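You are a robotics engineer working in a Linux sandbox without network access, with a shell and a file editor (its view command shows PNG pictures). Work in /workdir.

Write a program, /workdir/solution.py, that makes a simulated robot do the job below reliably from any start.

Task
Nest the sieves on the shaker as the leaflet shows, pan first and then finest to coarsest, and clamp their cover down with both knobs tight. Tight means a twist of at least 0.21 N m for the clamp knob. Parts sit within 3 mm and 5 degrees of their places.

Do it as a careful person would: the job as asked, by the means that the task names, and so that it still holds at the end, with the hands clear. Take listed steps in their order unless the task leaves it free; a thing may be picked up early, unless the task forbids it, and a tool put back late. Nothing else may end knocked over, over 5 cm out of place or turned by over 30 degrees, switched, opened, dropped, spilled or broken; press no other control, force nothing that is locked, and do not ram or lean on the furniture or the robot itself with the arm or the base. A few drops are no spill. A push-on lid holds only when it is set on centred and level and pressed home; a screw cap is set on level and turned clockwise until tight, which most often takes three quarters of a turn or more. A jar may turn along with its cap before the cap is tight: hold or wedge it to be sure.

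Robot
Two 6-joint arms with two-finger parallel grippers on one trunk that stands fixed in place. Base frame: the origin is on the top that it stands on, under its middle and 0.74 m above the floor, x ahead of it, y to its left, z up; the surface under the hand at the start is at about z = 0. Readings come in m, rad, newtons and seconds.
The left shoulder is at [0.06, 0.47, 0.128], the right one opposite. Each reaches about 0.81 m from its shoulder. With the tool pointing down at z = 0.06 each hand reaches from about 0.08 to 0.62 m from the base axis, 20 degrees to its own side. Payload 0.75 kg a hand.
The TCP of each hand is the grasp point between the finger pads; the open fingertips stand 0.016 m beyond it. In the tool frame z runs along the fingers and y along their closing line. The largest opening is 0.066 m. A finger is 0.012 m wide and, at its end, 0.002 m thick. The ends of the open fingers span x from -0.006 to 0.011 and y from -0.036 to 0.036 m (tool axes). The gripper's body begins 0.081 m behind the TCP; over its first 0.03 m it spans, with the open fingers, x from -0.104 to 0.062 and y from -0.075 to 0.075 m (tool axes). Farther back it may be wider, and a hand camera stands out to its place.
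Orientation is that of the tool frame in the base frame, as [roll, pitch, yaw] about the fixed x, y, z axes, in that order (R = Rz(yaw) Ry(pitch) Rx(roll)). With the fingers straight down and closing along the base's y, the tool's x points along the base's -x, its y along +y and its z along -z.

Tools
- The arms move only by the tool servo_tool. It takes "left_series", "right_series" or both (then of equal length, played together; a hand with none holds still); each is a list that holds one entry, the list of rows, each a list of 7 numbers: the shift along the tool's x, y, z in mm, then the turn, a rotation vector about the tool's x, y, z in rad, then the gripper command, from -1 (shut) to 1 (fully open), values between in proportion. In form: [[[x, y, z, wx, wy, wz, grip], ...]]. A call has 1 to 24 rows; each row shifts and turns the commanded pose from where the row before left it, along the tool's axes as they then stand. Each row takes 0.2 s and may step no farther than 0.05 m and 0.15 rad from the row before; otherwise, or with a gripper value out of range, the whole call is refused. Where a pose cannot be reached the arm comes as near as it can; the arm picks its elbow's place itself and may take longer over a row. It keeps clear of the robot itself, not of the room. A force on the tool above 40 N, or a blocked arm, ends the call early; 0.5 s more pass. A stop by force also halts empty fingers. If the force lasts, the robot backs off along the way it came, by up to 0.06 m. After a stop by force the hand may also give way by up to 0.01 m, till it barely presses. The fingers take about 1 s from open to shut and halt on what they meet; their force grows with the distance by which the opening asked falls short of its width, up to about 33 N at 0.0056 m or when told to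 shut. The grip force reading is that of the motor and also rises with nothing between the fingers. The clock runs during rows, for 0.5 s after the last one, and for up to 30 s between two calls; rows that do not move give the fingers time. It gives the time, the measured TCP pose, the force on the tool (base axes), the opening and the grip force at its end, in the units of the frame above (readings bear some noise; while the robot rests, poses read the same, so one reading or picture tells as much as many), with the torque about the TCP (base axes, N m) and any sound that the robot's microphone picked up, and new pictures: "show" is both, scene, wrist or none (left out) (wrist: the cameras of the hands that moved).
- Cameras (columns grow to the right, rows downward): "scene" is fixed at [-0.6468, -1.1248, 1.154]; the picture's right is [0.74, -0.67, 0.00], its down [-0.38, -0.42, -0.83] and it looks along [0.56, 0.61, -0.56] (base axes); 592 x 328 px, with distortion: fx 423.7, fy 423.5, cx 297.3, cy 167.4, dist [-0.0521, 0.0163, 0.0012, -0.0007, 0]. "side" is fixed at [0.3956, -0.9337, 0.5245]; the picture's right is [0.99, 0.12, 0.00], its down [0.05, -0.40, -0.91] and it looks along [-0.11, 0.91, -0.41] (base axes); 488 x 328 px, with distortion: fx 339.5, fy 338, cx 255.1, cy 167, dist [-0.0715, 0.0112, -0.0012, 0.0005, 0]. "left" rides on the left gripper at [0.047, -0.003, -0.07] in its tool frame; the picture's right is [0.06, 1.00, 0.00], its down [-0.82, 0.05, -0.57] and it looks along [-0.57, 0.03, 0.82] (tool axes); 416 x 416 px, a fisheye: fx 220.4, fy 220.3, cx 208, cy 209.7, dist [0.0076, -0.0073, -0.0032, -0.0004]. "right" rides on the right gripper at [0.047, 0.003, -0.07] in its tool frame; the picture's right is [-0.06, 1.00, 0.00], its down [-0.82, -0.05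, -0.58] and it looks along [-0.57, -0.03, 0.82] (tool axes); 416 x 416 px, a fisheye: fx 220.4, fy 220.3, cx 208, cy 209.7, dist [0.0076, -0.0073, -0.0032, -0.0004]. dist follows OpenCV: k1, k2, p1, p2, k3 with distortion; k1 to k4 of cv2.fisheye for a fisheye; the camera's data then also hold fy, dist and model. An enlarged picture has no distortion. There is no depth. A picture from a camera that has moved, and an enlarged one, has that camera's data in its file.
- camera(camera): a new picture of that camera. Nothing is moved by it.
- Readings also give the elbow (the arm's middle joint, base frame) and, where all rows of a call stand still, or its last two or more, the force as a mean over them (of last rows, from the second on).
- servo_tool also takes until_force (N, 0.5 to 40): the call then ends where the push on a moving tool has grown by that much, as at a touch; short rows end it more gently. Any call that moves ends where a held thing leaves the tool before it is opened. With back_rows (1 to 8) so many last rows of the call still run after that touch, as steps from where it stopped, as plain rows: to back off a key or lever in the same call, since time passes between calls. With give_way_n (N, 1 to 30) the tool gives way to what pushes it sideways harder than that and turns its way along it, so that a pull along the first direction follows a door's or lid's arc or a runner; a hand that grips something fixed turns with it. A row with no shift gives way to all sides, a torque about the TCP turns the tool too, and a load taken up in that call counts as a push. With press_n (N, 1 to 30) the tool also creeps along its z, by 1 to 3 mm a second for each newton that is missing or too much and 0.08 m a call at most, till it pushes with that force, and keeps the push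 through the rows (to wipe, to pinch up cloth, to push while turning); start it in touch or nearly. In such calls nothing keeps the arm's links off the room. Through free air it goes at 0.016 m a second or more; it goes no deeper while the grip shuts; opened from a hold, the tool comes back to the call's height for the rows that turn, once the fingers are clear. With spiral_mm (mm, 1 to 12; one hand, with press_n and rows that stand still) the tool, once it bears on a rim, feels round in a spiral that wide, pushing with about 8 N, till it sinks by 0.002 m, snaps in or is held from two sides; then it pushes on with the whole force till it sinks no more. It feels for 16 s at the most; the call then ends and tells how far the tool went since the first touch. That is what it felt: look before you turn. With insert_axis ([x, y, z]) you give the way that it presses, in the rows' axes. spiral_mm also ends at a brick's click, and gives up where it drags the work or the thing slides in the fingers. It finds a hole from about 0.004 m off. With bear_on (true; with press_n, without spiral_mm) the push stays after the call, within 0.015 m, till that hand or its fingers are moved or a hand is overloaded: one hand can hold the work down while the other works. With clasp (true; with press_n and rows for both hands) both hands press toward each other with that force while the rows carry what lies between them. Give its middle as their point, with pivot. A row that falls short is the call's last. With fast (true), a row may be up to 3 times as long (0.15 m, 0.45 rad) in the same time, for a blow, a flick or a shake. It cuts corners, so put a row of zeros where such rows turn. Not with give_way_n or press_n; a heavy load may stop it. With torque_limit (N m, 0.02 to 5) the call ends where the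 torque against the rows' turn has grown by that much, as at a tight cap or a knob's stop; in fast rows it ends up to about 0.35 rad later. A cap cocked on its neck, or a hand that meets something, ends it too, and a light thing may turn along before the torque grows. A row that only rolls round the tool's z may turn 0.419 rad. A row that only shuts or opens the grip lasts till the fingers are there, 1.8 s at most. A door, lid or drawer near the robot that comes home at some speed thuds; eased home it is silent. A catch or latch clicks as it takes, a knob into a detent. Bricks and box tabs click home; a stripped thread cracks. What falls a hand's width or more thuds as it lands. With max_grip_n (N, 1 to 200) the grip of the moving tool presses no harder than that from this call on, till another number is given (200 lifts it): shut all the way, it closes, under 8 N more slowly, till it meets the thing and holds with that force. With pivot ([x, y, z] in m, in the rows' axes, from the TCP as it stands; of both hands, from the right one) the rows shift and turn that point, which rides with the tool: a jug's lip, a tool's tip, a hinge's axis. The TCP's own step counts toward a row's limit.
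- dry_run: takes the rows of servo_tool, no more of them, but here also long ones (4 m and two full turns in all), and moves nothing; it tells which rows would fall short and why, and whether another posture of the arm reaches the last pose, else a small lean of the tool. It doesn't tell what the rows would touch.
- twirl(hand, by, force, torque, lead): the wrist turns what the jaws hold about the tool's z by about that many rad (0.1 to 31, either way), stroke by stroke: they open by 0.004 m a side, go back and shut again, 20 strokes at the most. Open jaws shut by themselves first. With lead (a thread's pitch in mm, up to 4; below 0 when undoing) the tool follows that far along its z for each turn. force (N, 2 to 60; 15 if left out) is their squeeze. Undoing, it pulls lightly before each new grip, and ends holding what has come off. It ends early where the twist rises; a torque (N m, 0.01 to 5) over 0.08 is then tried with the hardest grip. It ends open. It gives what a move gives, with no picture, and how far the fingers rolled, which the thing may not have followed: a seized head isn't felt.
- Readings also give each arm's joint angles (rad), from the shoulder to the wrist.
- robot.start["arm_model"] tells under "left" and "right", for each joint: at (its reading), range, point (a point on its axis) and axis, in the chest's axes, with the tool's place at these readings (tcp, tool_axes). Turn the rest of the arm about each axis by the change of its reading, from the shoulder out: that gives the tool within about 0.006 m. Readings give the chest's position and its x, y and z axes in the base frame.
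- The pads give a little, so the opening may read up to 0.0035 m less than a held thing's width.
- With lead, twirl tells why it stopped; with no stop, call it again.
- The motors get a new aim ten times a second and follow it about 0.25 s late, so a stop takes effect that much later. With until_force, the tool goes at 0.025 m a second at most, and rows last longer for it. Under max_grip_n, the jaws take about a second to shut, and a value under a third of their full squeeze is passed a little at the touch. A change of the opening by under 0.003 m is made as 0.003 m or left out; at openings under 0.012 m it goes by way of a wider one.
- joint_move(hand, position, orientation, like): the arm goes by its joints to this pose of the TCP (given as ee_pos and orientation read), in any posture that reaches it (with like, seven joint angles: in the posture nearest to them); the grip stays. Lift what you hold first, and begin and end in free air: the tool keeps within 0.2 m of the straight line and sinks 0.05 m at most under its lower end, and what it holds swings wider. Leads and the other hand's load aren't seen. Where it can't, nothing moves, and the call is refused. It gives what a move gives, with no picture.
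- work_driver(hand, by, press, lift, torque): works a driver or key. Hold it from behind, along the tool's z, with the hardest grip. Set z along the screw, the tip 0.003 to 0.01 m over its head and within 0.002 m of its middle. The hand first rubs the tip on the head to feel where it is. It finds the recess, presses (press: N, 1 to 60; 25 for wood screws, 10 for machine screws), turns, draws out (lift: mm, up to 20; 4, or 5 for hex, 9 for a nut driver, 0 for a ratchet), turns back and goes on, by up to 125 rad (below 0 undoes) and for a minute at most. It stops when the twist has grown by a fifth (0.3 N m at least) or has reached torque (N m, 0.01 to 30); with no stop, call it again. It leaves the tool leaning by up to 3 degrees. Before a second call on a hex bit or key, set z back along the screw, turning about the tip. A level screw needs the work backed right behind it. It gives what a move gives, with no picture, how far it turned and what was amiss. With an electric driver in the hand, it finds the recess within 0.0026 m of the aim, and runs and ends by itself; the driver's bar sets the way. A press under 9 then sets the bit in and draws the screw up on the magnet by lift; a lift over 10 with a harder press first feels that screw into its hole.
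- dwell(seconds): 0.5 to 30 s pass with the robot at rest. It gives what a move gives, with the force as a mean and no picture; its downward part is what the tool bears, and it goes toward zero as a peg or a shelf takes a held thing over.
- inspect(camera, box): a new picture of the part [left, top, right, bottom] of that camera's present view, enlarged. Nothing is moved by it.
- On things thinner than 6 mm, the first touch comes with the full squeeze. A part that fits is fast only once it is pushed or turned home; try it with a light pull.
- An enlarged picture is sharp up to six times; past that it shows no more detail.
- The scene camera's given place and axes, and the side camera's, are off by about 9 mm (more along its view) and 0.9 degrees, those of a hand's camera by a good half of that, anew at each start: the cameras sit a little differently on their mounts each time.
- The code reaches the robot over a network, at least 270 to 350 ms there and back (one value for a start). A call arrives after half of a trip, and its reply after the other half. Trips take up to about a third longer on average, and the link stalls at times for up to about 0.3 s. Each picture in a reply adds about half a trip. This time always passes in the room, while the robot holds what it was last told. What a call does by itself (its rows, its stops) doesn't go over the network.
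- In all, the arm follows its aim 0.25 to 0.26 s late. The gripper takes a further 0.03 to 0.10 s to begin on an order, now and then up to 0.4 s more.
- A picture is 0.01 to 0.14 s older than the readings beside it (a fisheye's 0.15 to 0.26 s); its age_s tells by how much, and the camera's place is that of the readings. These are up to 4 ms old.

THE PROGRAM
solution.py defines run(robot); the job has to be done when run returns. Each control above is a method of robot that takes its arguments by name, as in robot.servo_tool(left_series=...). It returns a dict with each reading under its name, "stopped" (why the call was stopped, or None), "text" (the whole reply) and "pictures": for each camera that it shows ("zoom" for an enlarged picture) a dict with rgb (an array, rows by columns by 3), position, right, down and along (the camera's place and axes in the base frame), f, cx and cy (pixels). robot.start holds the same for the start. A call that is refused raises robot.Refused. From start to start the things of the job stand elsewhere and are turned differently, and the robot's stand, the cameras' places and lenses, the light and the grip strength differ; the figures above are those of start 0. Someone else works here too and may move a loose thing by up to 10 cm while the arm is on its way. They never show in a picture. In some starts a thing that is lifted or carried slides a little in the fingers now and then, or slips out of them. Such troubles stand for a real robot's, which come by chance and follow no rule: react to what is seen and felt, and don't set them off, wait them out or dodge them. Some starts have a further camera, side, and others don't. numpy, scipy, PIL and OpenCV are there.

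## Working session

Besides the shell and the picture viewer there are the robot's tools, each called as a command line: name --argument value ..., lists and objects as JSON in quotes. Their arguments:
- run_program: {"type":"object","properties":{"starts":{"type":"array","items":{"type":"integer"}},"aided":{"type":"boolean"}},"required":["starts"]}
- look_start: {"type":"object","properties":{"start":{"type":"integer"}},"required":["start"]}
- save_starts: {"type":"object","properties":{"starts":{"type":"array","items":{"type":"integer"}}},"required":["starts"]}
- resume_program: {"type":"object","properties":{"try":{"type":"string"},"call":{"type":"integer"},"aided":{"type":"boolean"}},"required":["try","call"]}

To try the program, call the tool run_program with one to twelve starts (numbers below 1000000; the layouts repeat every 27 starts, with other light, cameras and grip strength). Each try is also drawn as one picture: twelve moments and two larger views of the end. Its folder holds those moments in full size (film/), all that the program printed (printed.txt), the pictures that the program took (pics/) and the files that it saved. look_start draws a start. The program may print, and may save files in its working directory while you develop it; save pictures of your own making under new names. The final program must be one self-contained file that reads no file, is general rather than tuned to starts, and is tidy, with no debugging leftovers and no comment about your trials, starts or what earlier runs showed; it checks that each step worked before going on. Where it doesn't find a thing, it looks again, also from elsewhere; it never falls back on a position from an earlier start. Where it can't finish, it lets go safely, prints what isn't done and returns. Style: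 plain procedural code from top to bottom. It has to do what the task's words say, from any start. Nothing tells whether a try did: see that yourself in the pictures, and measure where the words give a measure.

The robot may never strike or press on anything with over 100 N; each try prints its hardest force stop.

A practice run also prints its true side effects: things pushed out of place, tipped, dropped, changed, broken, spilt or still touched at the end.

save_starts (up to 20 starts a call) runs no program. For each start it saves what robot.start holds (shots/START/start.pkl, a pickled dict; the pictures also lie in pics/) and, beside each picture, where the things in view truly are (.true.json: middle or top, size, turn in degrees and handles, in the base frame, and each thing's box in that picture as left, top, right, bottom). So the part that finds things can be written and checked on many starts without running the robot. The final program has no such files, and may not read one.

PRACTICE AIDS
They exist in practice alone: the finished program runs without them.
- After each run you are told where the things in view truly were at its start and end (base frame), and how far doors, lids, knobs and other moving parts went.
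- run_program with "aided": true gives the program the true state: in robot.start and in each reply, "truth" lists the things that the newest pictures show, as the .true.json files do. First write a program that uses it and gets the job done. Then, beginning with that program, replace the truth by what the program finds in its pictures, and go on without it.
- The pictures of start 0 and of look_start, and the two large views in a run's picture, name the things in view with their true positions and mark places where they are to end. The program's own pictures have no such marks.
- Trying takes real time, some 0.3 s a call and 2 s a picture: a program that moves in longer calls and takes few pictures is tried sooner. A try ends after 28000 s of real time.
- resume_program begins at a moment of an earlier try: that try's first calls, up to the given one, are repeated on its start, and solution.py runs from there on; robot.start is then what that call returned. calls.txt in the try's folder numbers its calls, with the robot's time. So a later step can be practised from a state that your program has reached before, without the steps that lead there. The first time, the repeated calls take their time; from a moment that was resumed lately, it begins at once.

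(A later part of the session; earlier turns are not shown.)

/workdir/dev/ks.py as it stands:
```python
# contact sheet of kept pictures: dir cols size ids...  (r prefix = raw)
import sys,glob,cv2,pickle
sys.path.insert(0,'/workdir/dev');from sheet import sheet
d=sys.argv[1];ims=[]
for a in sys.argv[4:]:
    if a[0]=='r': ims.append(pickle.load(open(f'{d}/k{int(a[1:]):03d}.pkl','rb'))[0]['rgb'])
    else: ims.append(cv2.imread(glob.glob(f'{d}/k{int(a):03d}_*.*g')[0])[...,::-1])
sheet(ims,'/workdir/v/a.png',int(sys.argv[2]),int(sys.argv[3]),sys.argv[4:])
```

run_program --starts '[49,50,53,57,54,58,67,78,69,66,56,68]' --aided false

```text
start 49: the program ran to its end; ended at 1463 s after 709 calls; force stops 0; side effects: none; picture: runs/043_start49/film.png
truly, at the start (base frame, m): catch pan middle [0.441, -0.39, 0.015], turned 84.0 degrees; nesting sieve middle [0.234, 0.431, 0.015], turned 153.0 degrees; nesting sieve middle [0.18, -0.183, 0.015], turned 72.0 degrees; nesting sieve middle [0.438, 0.25, 0.015], turned -125.0 degrees; nesting sieve middle [0.251, -0.341, 0.015], turned -72.0 degrees; nesting sieve middle [0.219, 0.149, 0.015], turned -166.0 degrees; nest cover middle [0.401, 0.421, 0.015], turned 58.0 degrees; clamp bar middle [0.229, -0.001, 0.006], turned 38.0 degrees; clamp knob middle [0.467, -0.149, 0.011], turned -48.0 degrees; clamp knob middle [0.315, -0.161, 0.011], turned 95.0 degrees; leaflet middle [0.672, 0.413, 0.133], turned -89.0 degrees
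truly, at the end (base frame, m): catch pan middle [0.435, 0.04, 0.082], turned 144.0 degrees; nesting sieve middle [0.436, 0.04, 0.104], turned 32.0 degrees; nesting sieve middle [0.436, 0.039, 0.126], turned -50.0 degrees; nesting sieve middle [0.435, 0.038, 0.148], turned -94.0 degrees; nesting sieve middle [0.434, 0.039, 0.17], turned 30.0 degrees; nesting sieve middle [0.435, 0.039, 0.191], turned -139.0 degrees; nest cover middle [0.435, 0.039, 0.216], turned 86.0 degrees; clamp bar middle [0.434, 0.041, 0.216], turned 90.0 degrees; clamp knob middle [0.435, 0.12, 0.232], turned 23.0 degrees; clamp knob middle [0.435, -0.04, 0.233], turned 123.0 degrees; leaflet middle [0.672, 0.413, 0.133], turned -89.0 degrees
The nest is clamped and both knobs are tight.

start 50: the program ran to its end; ended at 1442 s after 707 calls; force stops 0; side effects: none; picture: runs/043_start50/film.png
truly, at the start (base frame, m): catch pan middle [0.403, -0.367, 0.015], turned -110.0 degrees; nesting sieve middle [0.212, 0.415, 0.015], turned -35.0 degrees; nesting sieve middle [0.335, -0.165, 0.015], turned -96.0 degrees; nesting sieve middle [0.458, 0.295, 0.015], turned -111.0 degrees; nesting sieve middle [0.207, -0.317, 0.015], turned -68.0 degrees; nesting sieve middle [0.234, 0.244, 0.015], turned 65.0 degrees; nest cover middle [0.429, 0.512, 0.015], turned 72.0 degrees; clamp bar middle [0.22, 0.053, 0.006], turned -120.0 degrees; clamp knob middle [0.126, -0.092, 0.011], turned 80.0 degrees; clamp knob middle [0.203, -0.122, 0.011], turned -13.0 degrees; leaflet middle [0.654, 0.408, 0.133], turned -91.0 degrees
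truly, at the end (base frame, m): catch pan middle [0.436, 0.04, 0.082], turned -50.0 degrees; nesting sieve middle [0.435, 0.039, 0.104], turned -166.0 degrees; nesting sieve middle [0.435, 0.039, 0.126], turned -154.0 degrees; nesting sieve middle [0.435, 0.039, 0.148], turned -157.0 degrees; nesting sieve middle [0.434, 0.039, 0.17], turned 57.0 degrees; nesting sieve middle [0.435, 0.039, 0.191], turned 140.0 degrees; nest cover middle [0.435, 0.039, 0.216], turned 8.0 degrees; clamp bar middle [0.434, 0.04, 0.216], turned -90.0 degrees; clamp knob middle [0.435, 0.12, 0.232], turned 102.0 degrees; clamp knob middle [0.435, -0.04, 0.233], turned -64.0 degrees; leaflet middle [0.654, 0.408, 0.133], turned -91.0 degrees
The nest is clamped and both knobs are tight.

start 53: the program ran to its end; ended at 1557 s after 770 calls; force stops 0; side effects: none; picture: runs/043_start53/film.png
truly, at the start (base frame, m): catch pan middle [0.519, -0.227, 0.015], turned 50.0 degrees; nesting sieve middle [0.26, 0.435, 0.015], turned 117.0 degrees; nesting sieve middle [0.369, -0.227, 0.015], turned -90.0 degrees; nesting sieve middle [0.454, 0.289, 0.015], turned 150.0 degrees; nesting sieve middle [0.18, -0.26, 0.015], turned -67.0 degrees; nesting sieve middle [0.272, 0.159, 0.015], turned -89.0 degrees; nest cover middle [0.445, 0.449, 0.015], turned -107.0 degrees; clamp bar middle [0.209, -0.005, 0.006], turned -62.0 degrees; clamp knob middle [0.167, -0.142, 0.011], turned -50.0 degrees; clamp knob middle [0.6, 0.017, 0.011], turned -126.0 degrees; leaflet middle [0.665, 0.4, 0.133], turned -88.0 degrees
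truly, at the end (base frame, m): catch pan middle [0.435, 0.039, 0.082], turned 98.0 degrees; nesting sieve middle [0.434, 0.039, 0.104], turned 16.0 degrees; nesting sieve middle [0.434, 0.039, 0.126], turned -43.0 degrees; nesting sieve middle [0.433, 0.039, 0.148], turned 112.0 degrees; nesting sieve middle [0.433, 0.039, 0.17], turned 165.0 degrees; nesting sieve middle [0.433, 0.038, 0.191], turned -70.0 degrees; nest cover middle [0.432, 0.038, 0.216], turned -171.0 degrees; clamp bar middle [0.434, 0.041, 0.216], turned -90.0 degrees; clamp knob middle [0.435, -0.04, 0.233], turned -123.0 degrees; clamp knob middle [0.435, 0.12, 0.232], turned -144.0 degrees; leaflet middle [0.665, 0.4, 0.133], turned -88.0 degrees
The nest is clamped and both knobs are tight.

start 57: the program ran to its end; ended at 1459 s after 700 calls; force stops 0; side effects: none; picture: runs/043_start57/film.png
truly, at the start (base frame, m): catch pan middle [0.515, -0.152, 0.015], turned 122.0 degrees; nesting sieve middle [0.233, 0.548, 0.015], turned 47.0 degrees; nesting sieve middle [0.271, -0.132, 0.015], turned 60.0 degrees; nesting sieve middle [0.378, 0.278, 0.015], turned 23.0 degrees; nesting sieve middle [0.299, -0.393, 0.015], turned -6.0 degrees; nesting sieve middle [0.203, 0.226, 0.015], turned -89.0 degrees; nest cover middle [0.426, 0.416, 0.015], turned 93.0 degrees; clamp bar middle [0.184, 0.082, 0.006], turned 144.0 degrees; clamp knob middle [0.406, -0.163, 0.011], turned -38.0 degrees; clamp knob middle [0.137, -0.149, 0.011], turned -132.0 degrees
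truly, at the end (base frame, m): catch pan middle [0.436, 0.089, 0.082], turned 160.0 degrees; nesting sieve middle [0.435, 0.089, 0.104], turned -104.0 degrees; nesting sieve middle [0.435, 0.089, 0.126], turned 178.0 degrees; nesting sieve middle [0.435, 0.089, 0.148], turned 63.0 degrees; nesting sieve middle [0.435, 0.089, 0.17], turned 90.0 degrees; nesting sieve middle [0.435, 0.089, 0.192], turned -166.0 degrees; nest cover middle [0.435, 0.088, 0.216], turned 56.0 degrees; clamp bar middle [0.435, 0.091, 0.216], turned -90.0 degrees; clamp knob middle [0.435, 0.01, 0.233], turned -29.0 degrees; clamp knob middle [0.435, 0.17, 0.233], turned -2.0 degrees; leaflet middle [0.654, 0.447, 0.133], turned -92.0 degrees
The nest is clamped and both knobs are tight.

start 54: the program ran to its end; ended at 1550 s after 746 calls; force stops 0; side effects: none; picture: runs/043_start54/film.png
truly, at the start (base frame, m): catch pan middle [0.436, -0.324, 0.015], turned 111.0 degrees; nesting sieve middle [0.239, 0.456, 0.015], turned 79.0 degrees; nesting sieve middle [0.224, -0.197, 0.015], turned 163.0 degrees; nesting sieve middle [0.428, 0.247, 0.015], turned -105.0 degrees; nesting sieve middle [0.233, -0.393, 0.015], turned 3.0 degrees; nesting sieve middle [0.201, 0.254, 0.015], turned -22.0 degrees; nest cover middle [0.466, 0.433, 0.015], turned -65.0 degrees; clamp bar middle [0.21, 0.064, 0.006], turned 113.0 degrees; clamp knob middle [0.635, -0.11, 0.011], turned -145.0 degrees; clamp knob middle [0.39, -0.17, 0.011], turned 71.0 degrees
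truly, at the end (base frame, m): catch pan middle [0.435, 0.041, 0.082], turned 163.0 degrees; nesting sieve middle [0.435, 0.04, 0.104], turned -35.0 degrees; nesting sieve middle [0.434, 0.04, 0.126], turned 65.0 degrees; nesting sieve middle [0.435, 0.039, 0.148], turned -73.0 degrees; nesting sieve middle [0.434, 0.04, 0.169], turned 109.0 degrees; nesting sieve middle [0.434, 0.04, 0.191], turned 56.0 degrees; nest cover middle [0.435, 0.04, 0.216], turned -127.0 degrees; clamp bar middle [0.434, 0.041, 0.216], turned -90.0 degrees; clamp knob middle [0.435, 0.12, 0.232], turned 40.0 degrees; clamp knob middle [0.435, -0.04, 0.233], turned 39.0 degrees; leaflet middle [0.679, 0.36, 0.133], turned -90.0 degrees
The nest is clamped and both knobs are tight.

start 58: the program ran to its end; ended at 1421 s after 732 calls; force stops 0; side effects: none; picture: runs/043_start58/film.png
truly, at the start (base frame, m): catch pan middle [0.502, -0.262, 0.015], turned 149.0 degrees; nesting sieve middle [0.233, 0.471, 0.015], turned 98.0 degrees; nesting sieve middle [0.338, -0.14, 0.015], turned 102.0 degrees; nesting sieve middle [0.437, 0.38, 0.015], turned -117.0 degrees; nesting sieve middle [0.329, -0.318, 0.015], turned -120.0 degrees; nesting sieve middle [0.246, 0.297, 0.015], turned -84.0 degrees; nest cover middle [0.396, 0.554, 0.015], turned -120.0 degrees; clamp bar middle [0.224, 0.131, 0.006], turned -22.0 degrees; clamp knob middle [0.493, -0.147, 0.011], turned 24.0 degrees; clamp knob middle [0.582, 0.05, 0.011], turned -33.0 degrees
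truly, at the end (base frame, m): catch pan middle [0.435, 0.09, 0.082], turned 122.0 degrees; nesting sieve middle [0.435, 0.089, 0.104], turned -26.0 degrees; nesting sieve middle [0.435, 0.09, 0.126], turned 177.0 degrees; nesting sieve middle [0.435, 0.089, 0.148], turned -172.0 degrees; nesting sieve middle [0.434, 0.089, 0.17], turned -48.0 degrees; nesting sieve middle [0.435, 0.09, 0.191], turned -165.0 degrees; nest cover middle [0.434, 0.089, 0.216], turned 174.0 degrees; clamp bar middle [0.434, 0.091, 0.216], turned 90.0 degrees; clamp knob middle [0.435, 0.01, 0.233], turned 65.0 degrees; clamp knob middle [0.435, 0.17, 0.232], turned -10.0 degrees; leaflet middle [0.669, 0.359, 0.133], turned -92.0 degrees
The nest is clamped and both knobs are tight.

start 67: the program ran to its end; ended at 1574 s after 741 calls; force stops 0; side effects: none; picture: runs/043_start67/film.png
truly, at the start (base frame, m): catch pan middle [0.455, -0.241, 0.015], turned 34.0 degrees; nesting sieve middle [0.204, 0.359, 0.015], turned -69.0 degrees; nesting sieve middle [0.002, -0.158, 0.015], turned -97.0 degrees; nesting sieve middle [0.29, 0.152, 0.015], turned 3.0 degrees; nesting sieve middle [0.334, -0.431, 0.015], turned 41.0 degrees; nesting sieve middle [0.07, 0.176, 0.015], turned -81.0 degrees; nest cover middle [0.372, 0.349, 0.015], turned 143.0 degrees; clamp bar middle [0.215, -0.262, 0.006], turned -95.0 degrees; clamp knob middle [0.078, 0.083, 0.011], turned -167.0 degrees; clamp knob middle [0.453, 0.033, 0.011], turned -88.0 degrees; leaflet middle [0.561, 0.339, 0.133], turned -89.0 degrees
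truly, at the end (base frame, m): catch pan middle [0.335, -0.06, 0.082], turned 115.0 degrees; nesting sieve middle [0.334, -0.061, 0.104], turned 114.0 degrees; nesting sieve middle [0.335, -0.061, 0.126], turned -104.0 degrees; nesting sieve middle [0.335, -0.062, 0.148], turned 12.0 degrees; nesting sieve middle [0.335, -0.062, 0.17], turned 144.0 degrees; nesting sieve middle [0.334, -0.061, 0.191], turned 9.0 degrees; nest cover middle [0.333, -0.06, 0.216], turned 145.0 degrees; clamp bar middle [0.334, -0.059, 0.216], turned 90.0 degrees; clamp knob middle [0.335, 0.02, 0.232], turned -74.0 degrees; clamp knob middle [0.335, -0.14, 0.233], turned -164.0 degrees; leaflet middle [0.561, 0.339, 0.133], turned -89.0 degrees
The nest is clamped and both knobs are tight.

start 78: the program ran to its end; ended at 982 s after 527 calls; force stops 0; side effects: none; picture: runs/043_start78/film.png
truly, at the start (base frame, m): catch pan middle [0.485, -0.408, 0.015], turned 22.0 degrees; nesting sieve middle [0.286, 0.397, 0.015], turned -79.0 degrees; nesting sieve middle [0.213, -0.008, 0.015], turned -92.0 degrees; nesting sieve middle [0.434, 0.227, 0.015], turned 9.0 degrees; nesting sieve middle [0.341, -0.423, 0.015], turned -99.0 degrees; nesting sieve middle [0.264, 0.156, 0.015], turned -104.0 degrees; nest cover middle [0.479, 0.387, 0.015], turned -5.0 degrees; clamp bar middle [0.497, -0.196, 0.006], turned 166.0 degrees; clamp knob middle [0.42, -0.122, 0.011], turned 98.0 degrees; clamp knob middle [0.535, 0.064, 0.011], turned -45.0 degrees; leaflet middle [0.677, 0.419, 0.133], turned -89.0 degrees
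truly, at the end (base frame, m): catch pan middle [0.435, 0.04, 0.082], turned 90.0 degrees; nesting sieve middle [0.436, 0.04, 0.104], turned 163.0 degrees; nesting sieve middle [0.436, 0.039, 0.126], turned 38.0 degrees; nesting sieve middle [0.436, 0.04, 0.148], turned 50.0 degrees; nesting sieve middle [0.436, 0.04, 0.17], turned -19.0 degrees; nesting sieve middle [0.436, 0.04, 0.192], turned -77.0 degrees; nest cover middle [0.436, 0.04, 0.217], turned -63.0 degrees; clamp bar middle [0.435, 0.039, 0.217], turned 90.0 degrees; clamp knob middle [0.42, -0.122, 0.011], turned 98.0 degrees; clamp knob middle [0.535, 0.064, 0.011], turned -45.0 degrees; leaflet middle [0.677, 0.419, 0.133], turned -89.0 degrees
Not done: put on knob 1, put on knob 2, run down knob 1, run down knob 2, tighten knob 2, tighten knob 1, try knob 2 again (the knob 1 is out of reach).

start 69: the program ran to its end; ended at 1373 s after 683 calls; force stops 0; side effects: none; picture: runs/043_start69/film.png
truly, at the start (base frame, m): catch pan middle [0.461, -0.278, 0.015], turned -118.0 degrees; nesting sieve middle [0.153, 0.309, 0.015], turned 12.0 degrees; nesting sieve middle [0.122, 0.023, 0.015], turned 80.0 degrees; nesting sieve middle [0.407, 0.211, 0.015], turned -175.0 degrees; nesting sieve middle [0.16, -0.305, 0.015], turned 108.0 degrees; nesting sieve middle [0.149, 0.177, 0.015], turned -4.0 degrees; nest cover middle [0.375, 0.388, 0.015], turned -146.0 degrees; clamp bar middle [0.248, 0.042, 0.006], turned -95.0 degrees; clamp knob middle [0.326, -0.175, 0.011], turned -76.0 degrees; clamp knob middle [0.418, -0.165, 0.011], turned -60.0 degrees; leaflet middle [0.616, 0.312, 0.133], turned -92.0 degrees
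truly, at the end (base frame, m): catch pan middle [0.386, -0.011, 0.082], turned -23.0 degrees; nesting sieve middle [0.386, -0.011, 0.104], turned -155.0 degrees; nesting sieve middle [0.385, -0.011, 0.126], turned -129.0 degrees; nesting sieve middle [0.385, -0.01, 0.148], turned -167.0 degrees; nesting sieve middle [0.385, -0.01, 0.17], turned -75.0 degrees; nesting sieve middle [0.384, -0.01, 0.191], turned 81.0 degrees; nest cover middle [0.384, -0.01, 0.216], turned 106.0 degrees; clamp bar middle [0.384, -0.01, 0.216], turned -90.0 degrees; clamp knob middle [0.385, -0.09, 0.233], turned -101.0 degrees; clamp knob middle [0.385, 0.07, 0.232], turned 22.0 degrees; leaflet middle [0.616, 0.312, 0.133], turned -92.0 degrees
The nest is clamped and both knobs are tight.

start 66: the program ran to its end; ended at 1388 s after 666 calls; force stops 0; side effects: none; picture: runs/043_start66/film.png
truly, at the start (base frame, m): catch pan middle [0.582, -0.23, 0.015], turned 23.0 degrees; nesting sieve middle [0.194, 0.355, 0.015], turned -104.0 degrees; nesting sieve middle [0.148, -0.168, 0.015], turned 143.0 degrees; nesting sieve middle [0.411, 0.233, 0.015], turned 168.0 degrees; nesting sieve middle [0.244, -0.385, 0.015], turned -30.0 degrees; nesting sieve middle [0.201, 0.213, 0.015], turned 6.0 degrees; nest cover middle [0.37, 0.443, 0.015], turned -67.0 degrees; clamp bar middle [0.119, 0.025, 0.006], turned 110.0 degrees; clamp knob middle [0.333, -0.121, 0.011], turned -165.0 degrees; clamp knob middle [0.571, -0.091, 0.011], turned -48.0 degrees
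truly, at the end (base frame, m): catch pan middle [0.385, 0.04, 0.082], turned 76.0 degrees; nesting sieve middle [0.386, 0.04, 0.104], turned 136.0 degrees; nesting sieve middle [0.386, 0.039, 0.126], turned 40.0 degrees; nesting sieve middle [0.386, 0.04, 0.148], turned 176.0 degrees; nesting sieve middle [0.385, 0.04, 0.17], turned 77.0 degrees; nesting sieve middle [0.385, 0.039, 0.191], turned 79.0 degrees; nest cover middle [0.385, 0.039, 0.216], turned -65.0 degrees; clamp bar middle [0.384, 0.041, 0.216], turned 90.0 degrees; clamp knob middle [0.385, -0.04, 0.233], turned 135.0 degrees; clamp knob middle [0.385, 0.12, 0.232], turned 92.0 degrees; leaflet middle [0.599, 0.381, 0.133], turned -89.0 degrees
The nest is clamped and both knobs are tight.

start 56: the program ran to its end; ended at 1438 s after 679 calls; force stops 0; side effects: none; picture: runs/043_start56/film.png
truly, at the start (base frame, m): catch pan middle [0.424, -0.344, 0.015], turned 169.0 degrees; nesting sieve middle [0.215, 0.396, 0.015], turned -128.0 degrees; nesting sieve middle [0.243, -0.128, 0.015], turned -161.0 degrees; nesting sieve middle [0.422, 0.236, 0.015], turned 123.0 degrees; nesting sieve middle [0.133, -0.297, 0.015], turned 86.0 degrees; nesting sieve middle [0.162, 0.179, 0.015], turned 43.0 degrees; nest cover middle [0.412, 0.459, 0.015], turned -115.0 degrees; clamp bar middle [0.587, -0.004, 0.006], turned -101.0 degrees; clamp knob middle [0.166, -0.007, 0.011], turned -115.0 degrees; clamp knob middle [0.556, -0.169, 0.011], turned -59.0 degrees
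truly, at the end (base frame, m): catch pan middle [0.435, 0.04, 0.082], turned -129.0 degrees; nesting sieve middle [0.435, 0.039, 0.104], turned 129.0 degrees; nesting sieve middle [0.436, 0.04, 0.126], turned 131.0 degrees; nesting sieve middle [0.436, 0.04, 0.148], turned 161.0 degrees; nesting sieve middle [0.436, 0.039, 0.17], turned 4.0 degrees; nesting sieve middle [0.435, 0.039, 0.192], turned 114.0 degrees; nest cover middle [0.436, 0.04, 0.216], turned -88.0 degrees; clamp bar middle [0.434, 0.041, 0.216], turned 90.0 degrees; clamp knob middle [0.435, 0.12, 0.233], turned 66.0 degrees; clamp knob middle [0.435, -0.04, 0.233], turned -76.0 degrees; leaflet middle [0.654, 0.342, 0.133], turned -84.0 degrees
The nest is clamped and both knobs are tight.

start 68: the program ran to its end; ended at 1567 s after 754 calls; force stops 0; side effects: none; picture: runs/043_start68/film.png
truly, at the start (base frame, m): catch pan middle [0.466, -0.206, 0.015], turned -165.0 degrees; nesting sieve middle [0.281, 0.472, 0.015], turned -69.0 degrees; nesting sieve middle [0.334, -0.189, 0.015], turned -92.0 degrees; nesting sieve middle [0.402, 0.257, 0.015], turned -9.0 degrees; nesting sieve middle [0.131, -0.303, 0.015], turned 145.0 degrees; nesting sieve middle [0.26, 0.18, 0.015], turned -19.0 degrees; nest cover middle [0.442, 0.44, 0.015], turned 99.0 degrees; clamp bar middle [0.262, -0.009, 0.006], turned -120.0 degrees; clamp knob middle [0.46, -0.111, 0.011], turned -91.0 degrees; clamp knob middle [0.23, -0.161, 0.011], turned 75.0 degrees; leaflet middle [0.654, 0.446, 0.133], turned -97.0 degrees
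truly, at the end (base frame, m): catch pan middle [0.435, 0.04, 0.082], turned 126.0 degrees; nesting sieve middle [0.434, 0.04, 0.104], turned -166.0 degrees; nesting sieve middle [0.435, 0.04, 0.126], turned -150.0 degrees; nesting sieve middle [0.435, 0.04, 0.148], turned 22.0 degrees; nesting sieve middle [0.434, 0.039, 0.17], turned 88.0 degrees; nesting sieve middle [0.434, 0.039, 0.191], turned 8.0 degrees; nest cover middle [0.434, 0.04, 0.216], turned 34.0 degrees; clamp bar middle [0.434, 0.04, 0.216], turned 90.0 degrees; clamp knob middle [0.435, 0.12, 0.232], turned -54.0 degrees; clamp knob middle [0.435, -0.04, 0.233], turned 31.0 degrees; leaflet middle [0.654, 0.446, 0.133], turned -97.0 degrees
The nest is clamped and both knobs are tight.
```

```bash
cd /workdir; grep -v "^      k" runs/043_start78/log.txt | cut -c1-170 | (head -22; echo ...; tail -30)
```

```text
survey bar [ 0.496  -0.1879] 0.78 0.67
survey blue [0.2806 0.4017] 0.25 0.53
survey green [ 0.2113 -0.0034] 0.46 0.79
survey yellow [0.4296 0.234 ] 0.38 0.69
survey orange [ 0.3431 -0.4164] 0.29 0.85
survey red [0.2605 0.1605] 0.44 0.83
survey cover [0.4736 0.3945] 0.51 0.65
survey pan [ 0.4876 -0.4   ] 0.76 0.79
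survey knob 1 [ 0.4196 -0.1154] 0.79 0.69
survey knob 2 [-0.0485  0.0074] 0.47 0.41
   look_for knob 2 [0.4061 0.174  0.    ] 0.47 0.27
   rests [0.19, 0.2, 0.24, 0.15]
   rest knob 2 [0.4099 0.1863 0.0156] 90.0 0.24
   look_for knob 2 [ 0.531   0.0722 -0.    ] 0.41 0.44
   rests [0.37, 0.31, 0.36, 0.45]
   rest knob 2 [0.533  0.072  0.0212] 180.0 0.45
TROUBLE the knob 2 was not found call 169
survey bar [ 0.4962 -0.1887] 0.77 0.58
survey blue [0.2808 0.4018] 0.26 0.53
survey green [ 0.2115 -0.0036] 0.46 0.78
survey yellow [0.43   0.2338] 0.37 0.66
survey orange [ 0.3433 -0.4168] 0.27 0.82
...
```

```bash
cd /workdir; grep -v -E "^      (k|stroke)" runs/043_start53/log.txt | cut -c1-170 | sed -n 1,130p; ls runs/043_start53 | grep -v "^k" 
```

```text
survey bar [ 0.2009 -0.0082] 0.74 0.71
survey blue [0.2537 0.4325] 0.26 0.54
survey green [ 0.3601 -0.229 ] 0.36 0.82
survey yellow [0.4468 0.2862] 0.41 0.75
survey orange [ 0.1719 -0.2618] 0.32 0.86
survey red [0.2644 0.1561] 0.41 0.83
survey cover [0.4386 0.4464] 0.47 0.71
survey pan [ 0.5101 -0.2292] 0.66 0.72
survey knob 1 [ 0.1592 -0.1443] 0.94 0.87
survey knob 2 [0.5916 0.0139] 0.82 0.7
SAVED 0 call 84 clock None
knob 2 left merit 0.0081 tilt 40.0 stop None call 84
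   hover knob 2 [ 1.2 -0.5  0.7] 0.65 30
   load [-2.  -4.2  1.6] turn [-7.3  9.5  0.5] 0.7 130 width 0.027
   load [-0.9 -0.5 -0.1] turn [ 2.   2.  -1.6] 0.74 128 width 0.027
SAVED 1 call 108 clock 238.3
pan right merit 0.0267 tilt 40.0 stop None call 108
   hover pan [ 0.4 -0.6 -1.2] 0.78 114
   load [-3.8 -2.5  1.6] turn [-1.8 -0.1 -0.8] 0.68 56 width 0.0029
   load [-0.6  0.  -0.1] turn [ 0.2 -0.1 -3.3] 0.74 56 width 0.0029
   below [-0.  -1.  -0.3] 0.62 68 mouth [-0.  -1.  -0.3] inward [0.  0.5 0. ]
   above [ 0.2  0.4 13.5]
   load [0.3 0.5 0.8] turn [-0.4 -0.7  0.1] 0.8 55 width 0.0027
   down [0.6 0.2 5.2] lean 1.2 [ 1.  -0.8  3.4]
   centred [0.7 0.6 0.9]
   placed pan [ 0.8 -0.7  0. ] lean 0.2 0.83 100
SAVED 2 call 139 clock None
blue left merit 0.0256 tilt 40.0 stop None call 139
   hover blue [ 0.1 -0.2  0. ] 0.76 166
   load [-1.4 -0.3  0.8] turn [-0.1  0.4  0.9] 0.74 84 width 0.0036
   load [-1.1 -0.4 -0.3] turn [ 0.5  0.6 -1.8] 0.74 87 width 0.0036
   below [-0.  -0.   1.6] 0.78 40 mouth [ 0.7 -0.8  1.6] inward [-0.7  0.8 -0. ]
   above [-0.9  0.3 11.6]
   load [-0.1 -0.2  0. ] turn [-0.1 -0.1  0. ] 0.73 88 width 0.0036
   down [-1.7  1.5  2.8] lean 0.3 [ 1.8 -1.4  3.4]
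   centred [-1.2  1.   1. ]
   placed blue [1.2 0.3 1.5] lean 0.5 0.73 168
SAVED 3 call 170 clock None
green right merit 0.0287 tilt 35.0 stop None call 170
   hover green [ 0.3 -0.3 -1. ] 0.84 169
   load [ 0.  -0.9 -0.6] turn [ 0.8 -0.3 -0. ] 0.71 72 width 0.0036
   load [-1.3 -0.2  0.6] turn [-0.4  0.1 -3.5] 0.73 96 width 0.0036
   below [-1.   0.4 -0.6] 0.7 73 mouth [ 0.2  0.7 -0.6] inward [-0.7 -0.5  0. ]
   above [-0.2 -0.1 13.5]
   load [-0.4  0.1  0.2] turn [ 0.2  0.2 -3.3] 0.75 98 width 0.0036
   down [-1.  -1.4  1.6] lean 0.3 [ 7.1 12.7 -0.1]
   centred [-0.6  0.1  2.7]
   placed green [0.2 0.9 0.2] lean 0.2 0.8 173
SAVED 4 call 202 clock None
yellow left merit 0.0409 tilt 25.0 stop None call 202
   hover yellow [-0.2 -0.5  0.2] 0.9 153
   load [-1.3  2.3  1. ] turn [ 1.4  0.2 -2.2] 0.84 88 width 0.003
   load [ 0.  -0.6 -0.2] turn [ 0.1  0.1 -0.8] 0.87 85 width 0.003
   below [ 0.4 -0.2  1.6] 0.79 56 mouth [0.6 0.7 1.6] inward [-0.4 -0.8 -0. ]
   above [-0.3  0.3 12.8]
   load [ 0.2 -0.1 -0.5] turn [ 0.  -0.   1.1] 0.86 86 width 0.003
   down [ 0.9 -0.6  0.7] lean 0.3 [ 0.2 -0.3  3.3]
   centred [-1.  -0.2  0.3]
   placed yellow [-0.7  0.3  1.8] lean 0.2 0.86 147
SAVED 5 call 235 clock None
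orange right merit 0.0224 tilt 35.0 stop None call 235
   hover orange [-0.4 -0.3 -0.9] 0.84 164
   load [-0.3 -0.8 -0.1] turn [-0.4 -0.1 -0.4] 0.79 99 width 0.0023
   load [-1.  -1.7 -0.1] turn [ 0.1  0.2 -1. ] 0.75 102 width 0.0023
   below [-0.3  0.8  0.4] 0.8 69 mouth [-1.   1.1  0.4] inward [ 0.8 -0.7 -0. ]
   above [-0.   0.6 10.8]
   load [ 0.5 -0.2  0.1] turn [ 0.1 -0.1 -0.5] 0.76 101 width 0.0023
   down [0.1 0.6 1.9] lean 0.3 [ 9.5 17.   2.8]
   centred [ 1.1 -0.9  1.5]
   placed orange [0.  0.3 0.3] lean 0.2 0.74 169
SAVED 6 call 263 clock None
red left merit 0.0407 tilt 25.0 stop None call 263
   hover red [ 0.4 -0.1 -0.1] 0.89 150
   load [-0.2 -2.5  0.8] turn [ 0.  -0.  -1.3] 0.83 89 width 0.0034
   load [ 0.1  0.2 -0.7] turn [ 0.2  0.1 -0.7] 0.86 92 width 0.0034
   below [ 0.5 -0.9  1.8] 0.84 54 mouth [ 0.5 -0.6  1.8] inward [-0.3  0.2 -0. ]
   above [-0.5  0.5 13.7]
   load [-0.4  0.4  0.1] turn [ 0.1  0.1 -0.7] 0.82 92 width 0.0034
   down [-1.   1.3  0.9] lean 0.2 [ 10.  -10.5   2.4]
   centred [-0.4  0.1  1.7]
   placed red [ 0.6 -0.6  1.7] lean 0.3 0.82 148
SAVED 7 call 291 clock None
cover left merit 0.0366 tilt 30.0 stop None call 291
   hover cover [-0.3 -0.8  0.4] 0.81 86
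   load [-0.5  0.8 -0.2] turn [ 0.3 -0.5 -2.2] 0.59 37 width 0.0169
   load [-0.4 -0.6  0. ] turn [-0.1  0.2  0.7] 0.67 37 width 0.0169
   below [-0.1  0.3  1.1] 0.68 38 mouth [ 0.4 -0.3  1.1] inward [-0.5  0.5 -0. ]
   above [ 0.1  0.1 14. ]
   load [0.1 0.1 0. ] turn [-0.2 -0.4  0.7] 0.66 38 width 0.0169
   down [0.  0.9 2. ] lean 0.2 [ 10.1 -13.6   3.6]
   centred [-0.9  0.9  2. ]
   placed cover [-0.8  0.5  1.3] lean 0.3 0.79 86
SAVED 8 call 321 clock None
bar right merit 0.0098 tilt 40.0 stop None call 321
   hover bar [-0.2  1.  -1.4] 0.91 107
   load [-0.3 -0.   0.6] turn [-0.6  1.5 -0.2] 0.79 129 width 0.0353
   load [-0.3 -0.5 -0.3] turn [0.1 0.2 0.2] 0.8 141 width 0.0353
   above [-0.3 -0.   1.9]
   load [-0.2 -0.3  0.3] turn [ 0.1 -0.8  0.3] 0.81 142 width 0.0353
   rods: off [0.1 1.1] depth 10.2 slant 0.1 []
   down [0.3 1.3 0.1]
   placed bar [ 0.7  2.8 -1.9] lean 0.9 0.78 125
SAVED 9 call 346 clock None
knob 1 right merit 0.0313 tilt 30.0 stop None call 346
   hover knob 1 [-0.3 -0.  -1.3] 0.78 59
   load [-0.5  0.6  0.4] turn [0.7 0.3 0.7] 0.85 124 width 0.0279
   load [-0.2 -1.1 -0.3] turn [-0.   0.1  1.8] 0.84 126 width 0.0279
   bar [ 1.   1.8 -1.8] 0.74 109
   above [-0.3  0.   2.2]
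   load [0.3 0.3 0.3] turn [ 0.4  0.  -2.2] 0.83 126 width 0.0279
   rods: off [0.2 1.1] depth 12.0 slant 0.0 []
   down [-0.1  0.2  2.2]
   placed knob 1 [ 0.7  0.1 -0.8] lean 2.4 0.71 59
SAVED 10 call 373 clock None
knob 2 left merit 0.0333 tilt 25.0 stop None call 373
   hover knob 2 [0.1 1.  0.3] 0.65 30
   load [-1.3  0.5 -0.5] turn [-0.6  0.9  1.9] 0.84 120 width 0.0268
   load [-0.5  1.  -0.1] turn [-0.1 -0.9 -0.5] 0.76 120 width 0.0268
   bar [1.6 0.5 0.4] 0.77 79
   above [0.1 0.5 4.1]
   load [ 0.1 -0.3 -0.1] turn [ 0.  -0.5 -0.6] 0.75 120 width 0.0268
   rods: off [ 1.6 -1.2] depth 1.7 slant 0.0 []
   load [0.2 0.  0.4] turn [-0.3  0.3  1.9] 0.75 120 width 0.0268
   rods: off [ 1.  -0.6] depth 0.6 slant 0.0 []
   load [-0.1  0.  -0.4] turn [-0.2  0.3 -0. ] 0.76 120 width 0.0268
   rods: off [-1.7  1.6] depth -0.0 slant 0.0 []
   load [-0.4  0.   0.5] turn [ 0.5  0.4 -0.8] 0.75 120 width 0.0268
   rods: off [-1.5  2.5] depth -0.2 slant 0.0 []
   load [ 0.2 -0.1 -0. ] turn [-0.1 -0.2 -0.9] 0.76 120 width 0.0268
   bar [ 1.7 -0.6 -0.6] 0.77 61
calls.pkl
calls.txt
cell_0.pkl
cell_1.pkl
cell_10.pkl
cell_11.pkl
cell_12.pkl
cell_13.pkl
cell_14.pkl
cell_15.pkl
cell_16.pkl
cell_2.pkl
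cell_3.pkl
cell_4.pkl
cell_5.pkl
cell_6.pkl
cell_7.pkl
cell_8.pkl
cell_9.pkl
film
film.png
log.txt
pics
printed.txt
solution.py
```

View /workdir/runs/043_start78/film.png

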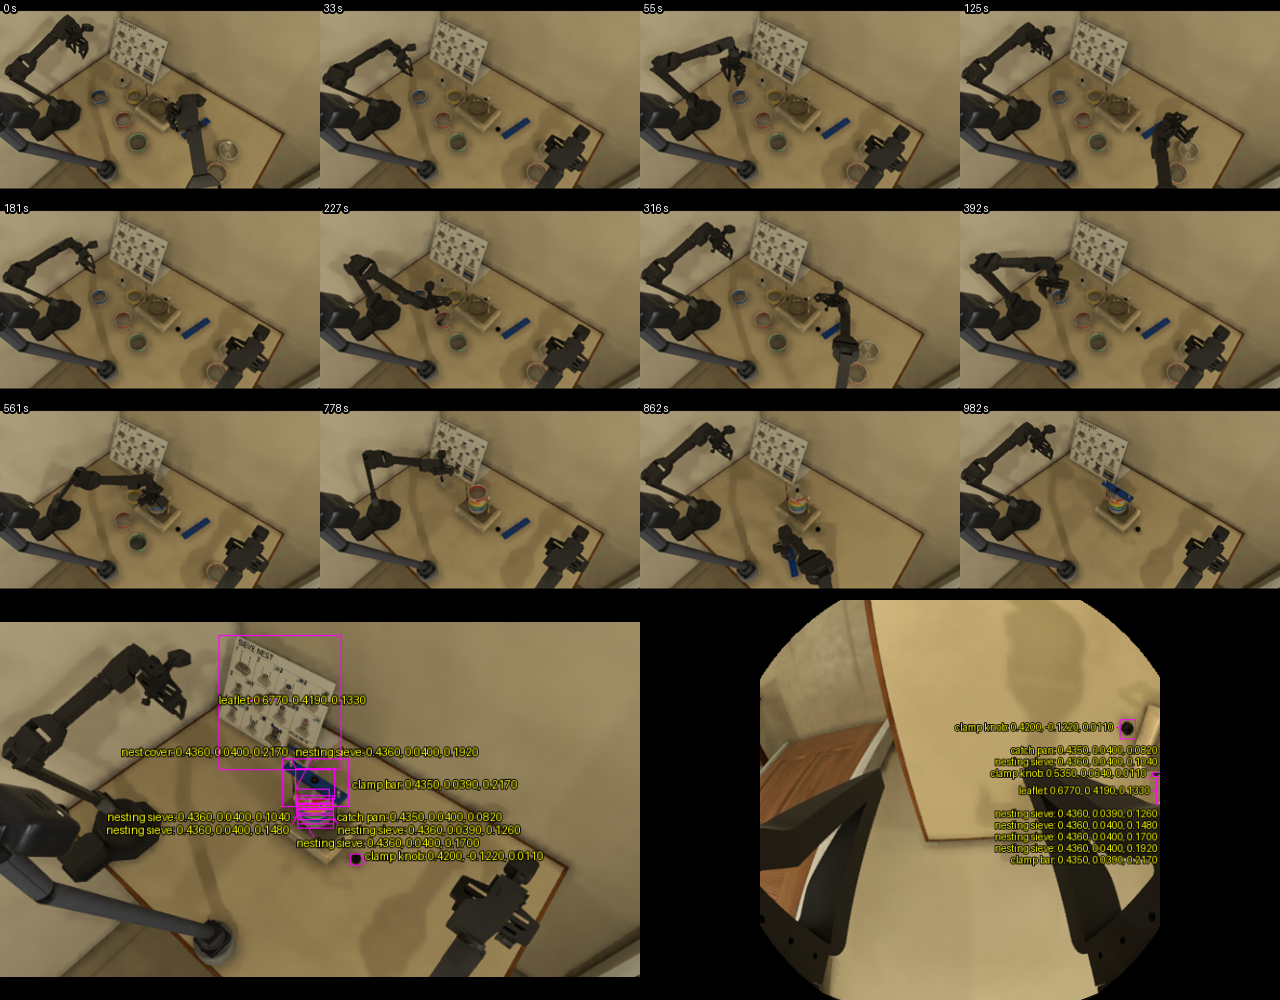

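```bash
cd /workdir; grep -n -v "^      k" runs/043_start78/log.txt | cut -c1-170 | sed -n '22,50p'; echo; grep -n -E "TROUBLE|merit|SAVED|in the way" runs/043_start78/log.txt | cut -c1-150 | tail -32
```

```text
26:survey orange [ 0.3433 -0.4168] 0.27 0.82
27:survey red [0.2609 0.1603] 0.42 0.81
28:survey cover [0.4741 0.3947] 0.5 0.65
29:survey pan [ 0.4875 -0.4004] 0.75 0.75
30:survey knob 1 [ 0.4195 -0.1157] 0.7 0.57
31:survey knob 2 [-0.0548 -0.4254] 0.52 0.44
32:SAVED 0 call 251 clock None
33:SAVED 1 call 251 clock None
34:pan right merit 0.0266 tilt 40.0 stop None call 251
35:   hover pan [ 0.6  0.3 -0.6] 0.76 110
37:   load [-1.5  1.   2.2] turn [-1.7  0.1 -0.8] 0.77 45 width 0.0038
39:   load [1.4 0.3 0.1] turn [-0.2 -0.1  0.1] 0.79 44 width 0.0038
41:   below [0.1 0.1 0.1] 0.62 74 mouth [0.1 0.1 0.1] inward [-0.1 -0.  -0. ]
42:   above [-0.1 -0.1 12.1]
43:   load [ 0.5  0.  -0.1] turn [-0.  -0.2  0.1] 0.8 44 width 0.0038
45:   down [-0.8  0.3  1.5] lean 0.2 [ 1.1 -0.4  1.7]
46:   centred [-0.7  0.3  0.2]
47:   placed pan [-0.8 -0.   0.3] lean 0.1 0.83 107
49:SAVED 2 call 275 clock None
50:blue left merit 0.0262 tilt 0.0 stop None call 275
51:   hover blue [0.6 0.2 0.5] 0.83 109
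53:   load [ 1.6  1.  -0.2] turn [ 1.1  1.3 -0.5] 0.71 56 width 0.0022
55:   load [ 1.2  1.6 -0.2] turn [-0.2  0.4 -2.5] 0.71 67 width 0.0022
57:   below [-0.5  0.2 -0.1] 0.64 13 mouth [-1.3  0.2 -0.1] inward [ 1.1 -0.1  0. ]
58:   above [-1.1  0.7 11.9]
59:   load [-0.  -0.1  0.8] turn [-0.4 -0.1 -0.8] 0.72 66 width 0.0022
61:   down [ 2.  -2.1  2.2] lean 0.6 [ 0.1 -1.7  3.8]
62:   centred [0.7 0.4 0.6]
63:   placed blue [-0.6  0.4  0.9] lean 1.4 0.74 91

21:TROUBLE the knob 2 was not found call 169
32:SAVED 0 call 251 clock None
33:SAVED 1 call 251 clock None
34:pan right merit 0.0266 tilt 40.0 stop None call 251
49:SAVED 2 call 275 clock None
50:blue left merit 0.0262 tilt 0.0 stop None call 275
65:SAVED 3 call 309 clock None
66:green left merit 0.0365 tilt 30.0 stop None call 309
81:SAVED 4 call 335 clock None
82:yellow left merit 0.0408 tilt 25.0 stop None call 335
97:SAVED 5 call 362 clock None
98:orange right merit 0.0219 tilt 40.0 stop None call 362
113:SAVED 6 call 393 clock None
114:red left merit 0.0407 tilt 25.0 stop None call 393
129:SAVED 7 call 419 clock None
130:cover left merit 0.0371 tilt 30.0 stop None call 419
145:SAVED 8 call 449 clock None
146:bar right merit 0.0121 tilt -15.0 stop [ 0.1971 -0.115   0.    ] call 449
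153:bar left merit 0.0201 tilt 30.0 stop None call 470
169:SAVED 9 call 505 clock None
170:TROUBLE the knob 1 is out of reach call 505
171:TROUBLE the knob 1 is out of reach call 508
172:TROUBLE the knob 1 is out of reach call 511
173:TROUBLE the knob 1 is out of reach call 514
174:TROUBLE the knob 1 is out of reach call 517
175:TROUBLE the knob 1 is out of reach call 520
176:TROUBLE the knob 1 is out of reach call 523
177:TROUBLE the knob 1 is out of reach call 526
```

```bash
cd /workdir; for s in 49 50 53 57 54 58 67 69 66 56 68; do echo "== $s"; grep -E "TROUBLE|SOUND|stopped|not level|look_for|in the way|REFUSED" runs/043_start$s/log.txt | cut -c1-140; done; python dev/ks.py runs/043_start78 6 330 $(ls runs/043_start78 | grep jpg | head -24 | sed -E 's/k0*([0-9]+)_.*/\1/')
```

```text
== 49
call 265 stopped: stopped in row 6 (left hand): the held thing left the tool; the commanded pose is now the measured one
TROUBLE the left arm fell short: stopped in row 6 (left hand): the held thing left the tool; the commanded pose is now the measured one call
   look_for cover [0.4033 0.4171 0.    ] 0.49 0.75
== 50
== 53
== 57
call 125 stopped: stopped in row 10 (left hand): the held thing left the tool; the commanded pose is now the measured one
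TROUBLE the left arm fell short: stopped in row 10 (left hand): the held thing left the tool; the commanded pose is now the measured one cal
   look_for blue [ 0.2472  0.4575 -0.    ] 0.33 0.46
TROUBLE the red is not where it was call 256
   look_for red [ 0.2602  0.293  -0.    ] 0.32 0.85
== 54
== 58
   not level
== 67
call 261 stopped: stopped in row 5 (left hand): the held thing left the tool; the commanded pose is now the measured one
TROUBLE the left arm fell short: stopped in row 5 (left hand): the held thing left the tool; the commanded pose is now the measured one call
   look_for cover [0.3732 0.3495 0.    ] 0.52 0.7
TROUBLE the knob 1 is not where it was call 337
   look_for knob 1 [ 0.4528  0.0331 -0.    ] 0.82 0.56
== 69
TROUBLE the pan is not where it was call 83
   look_for pan [ 0.4616 -0.3676 -0.    ] 0.79 0.83
== 66
== 56
== 68
```

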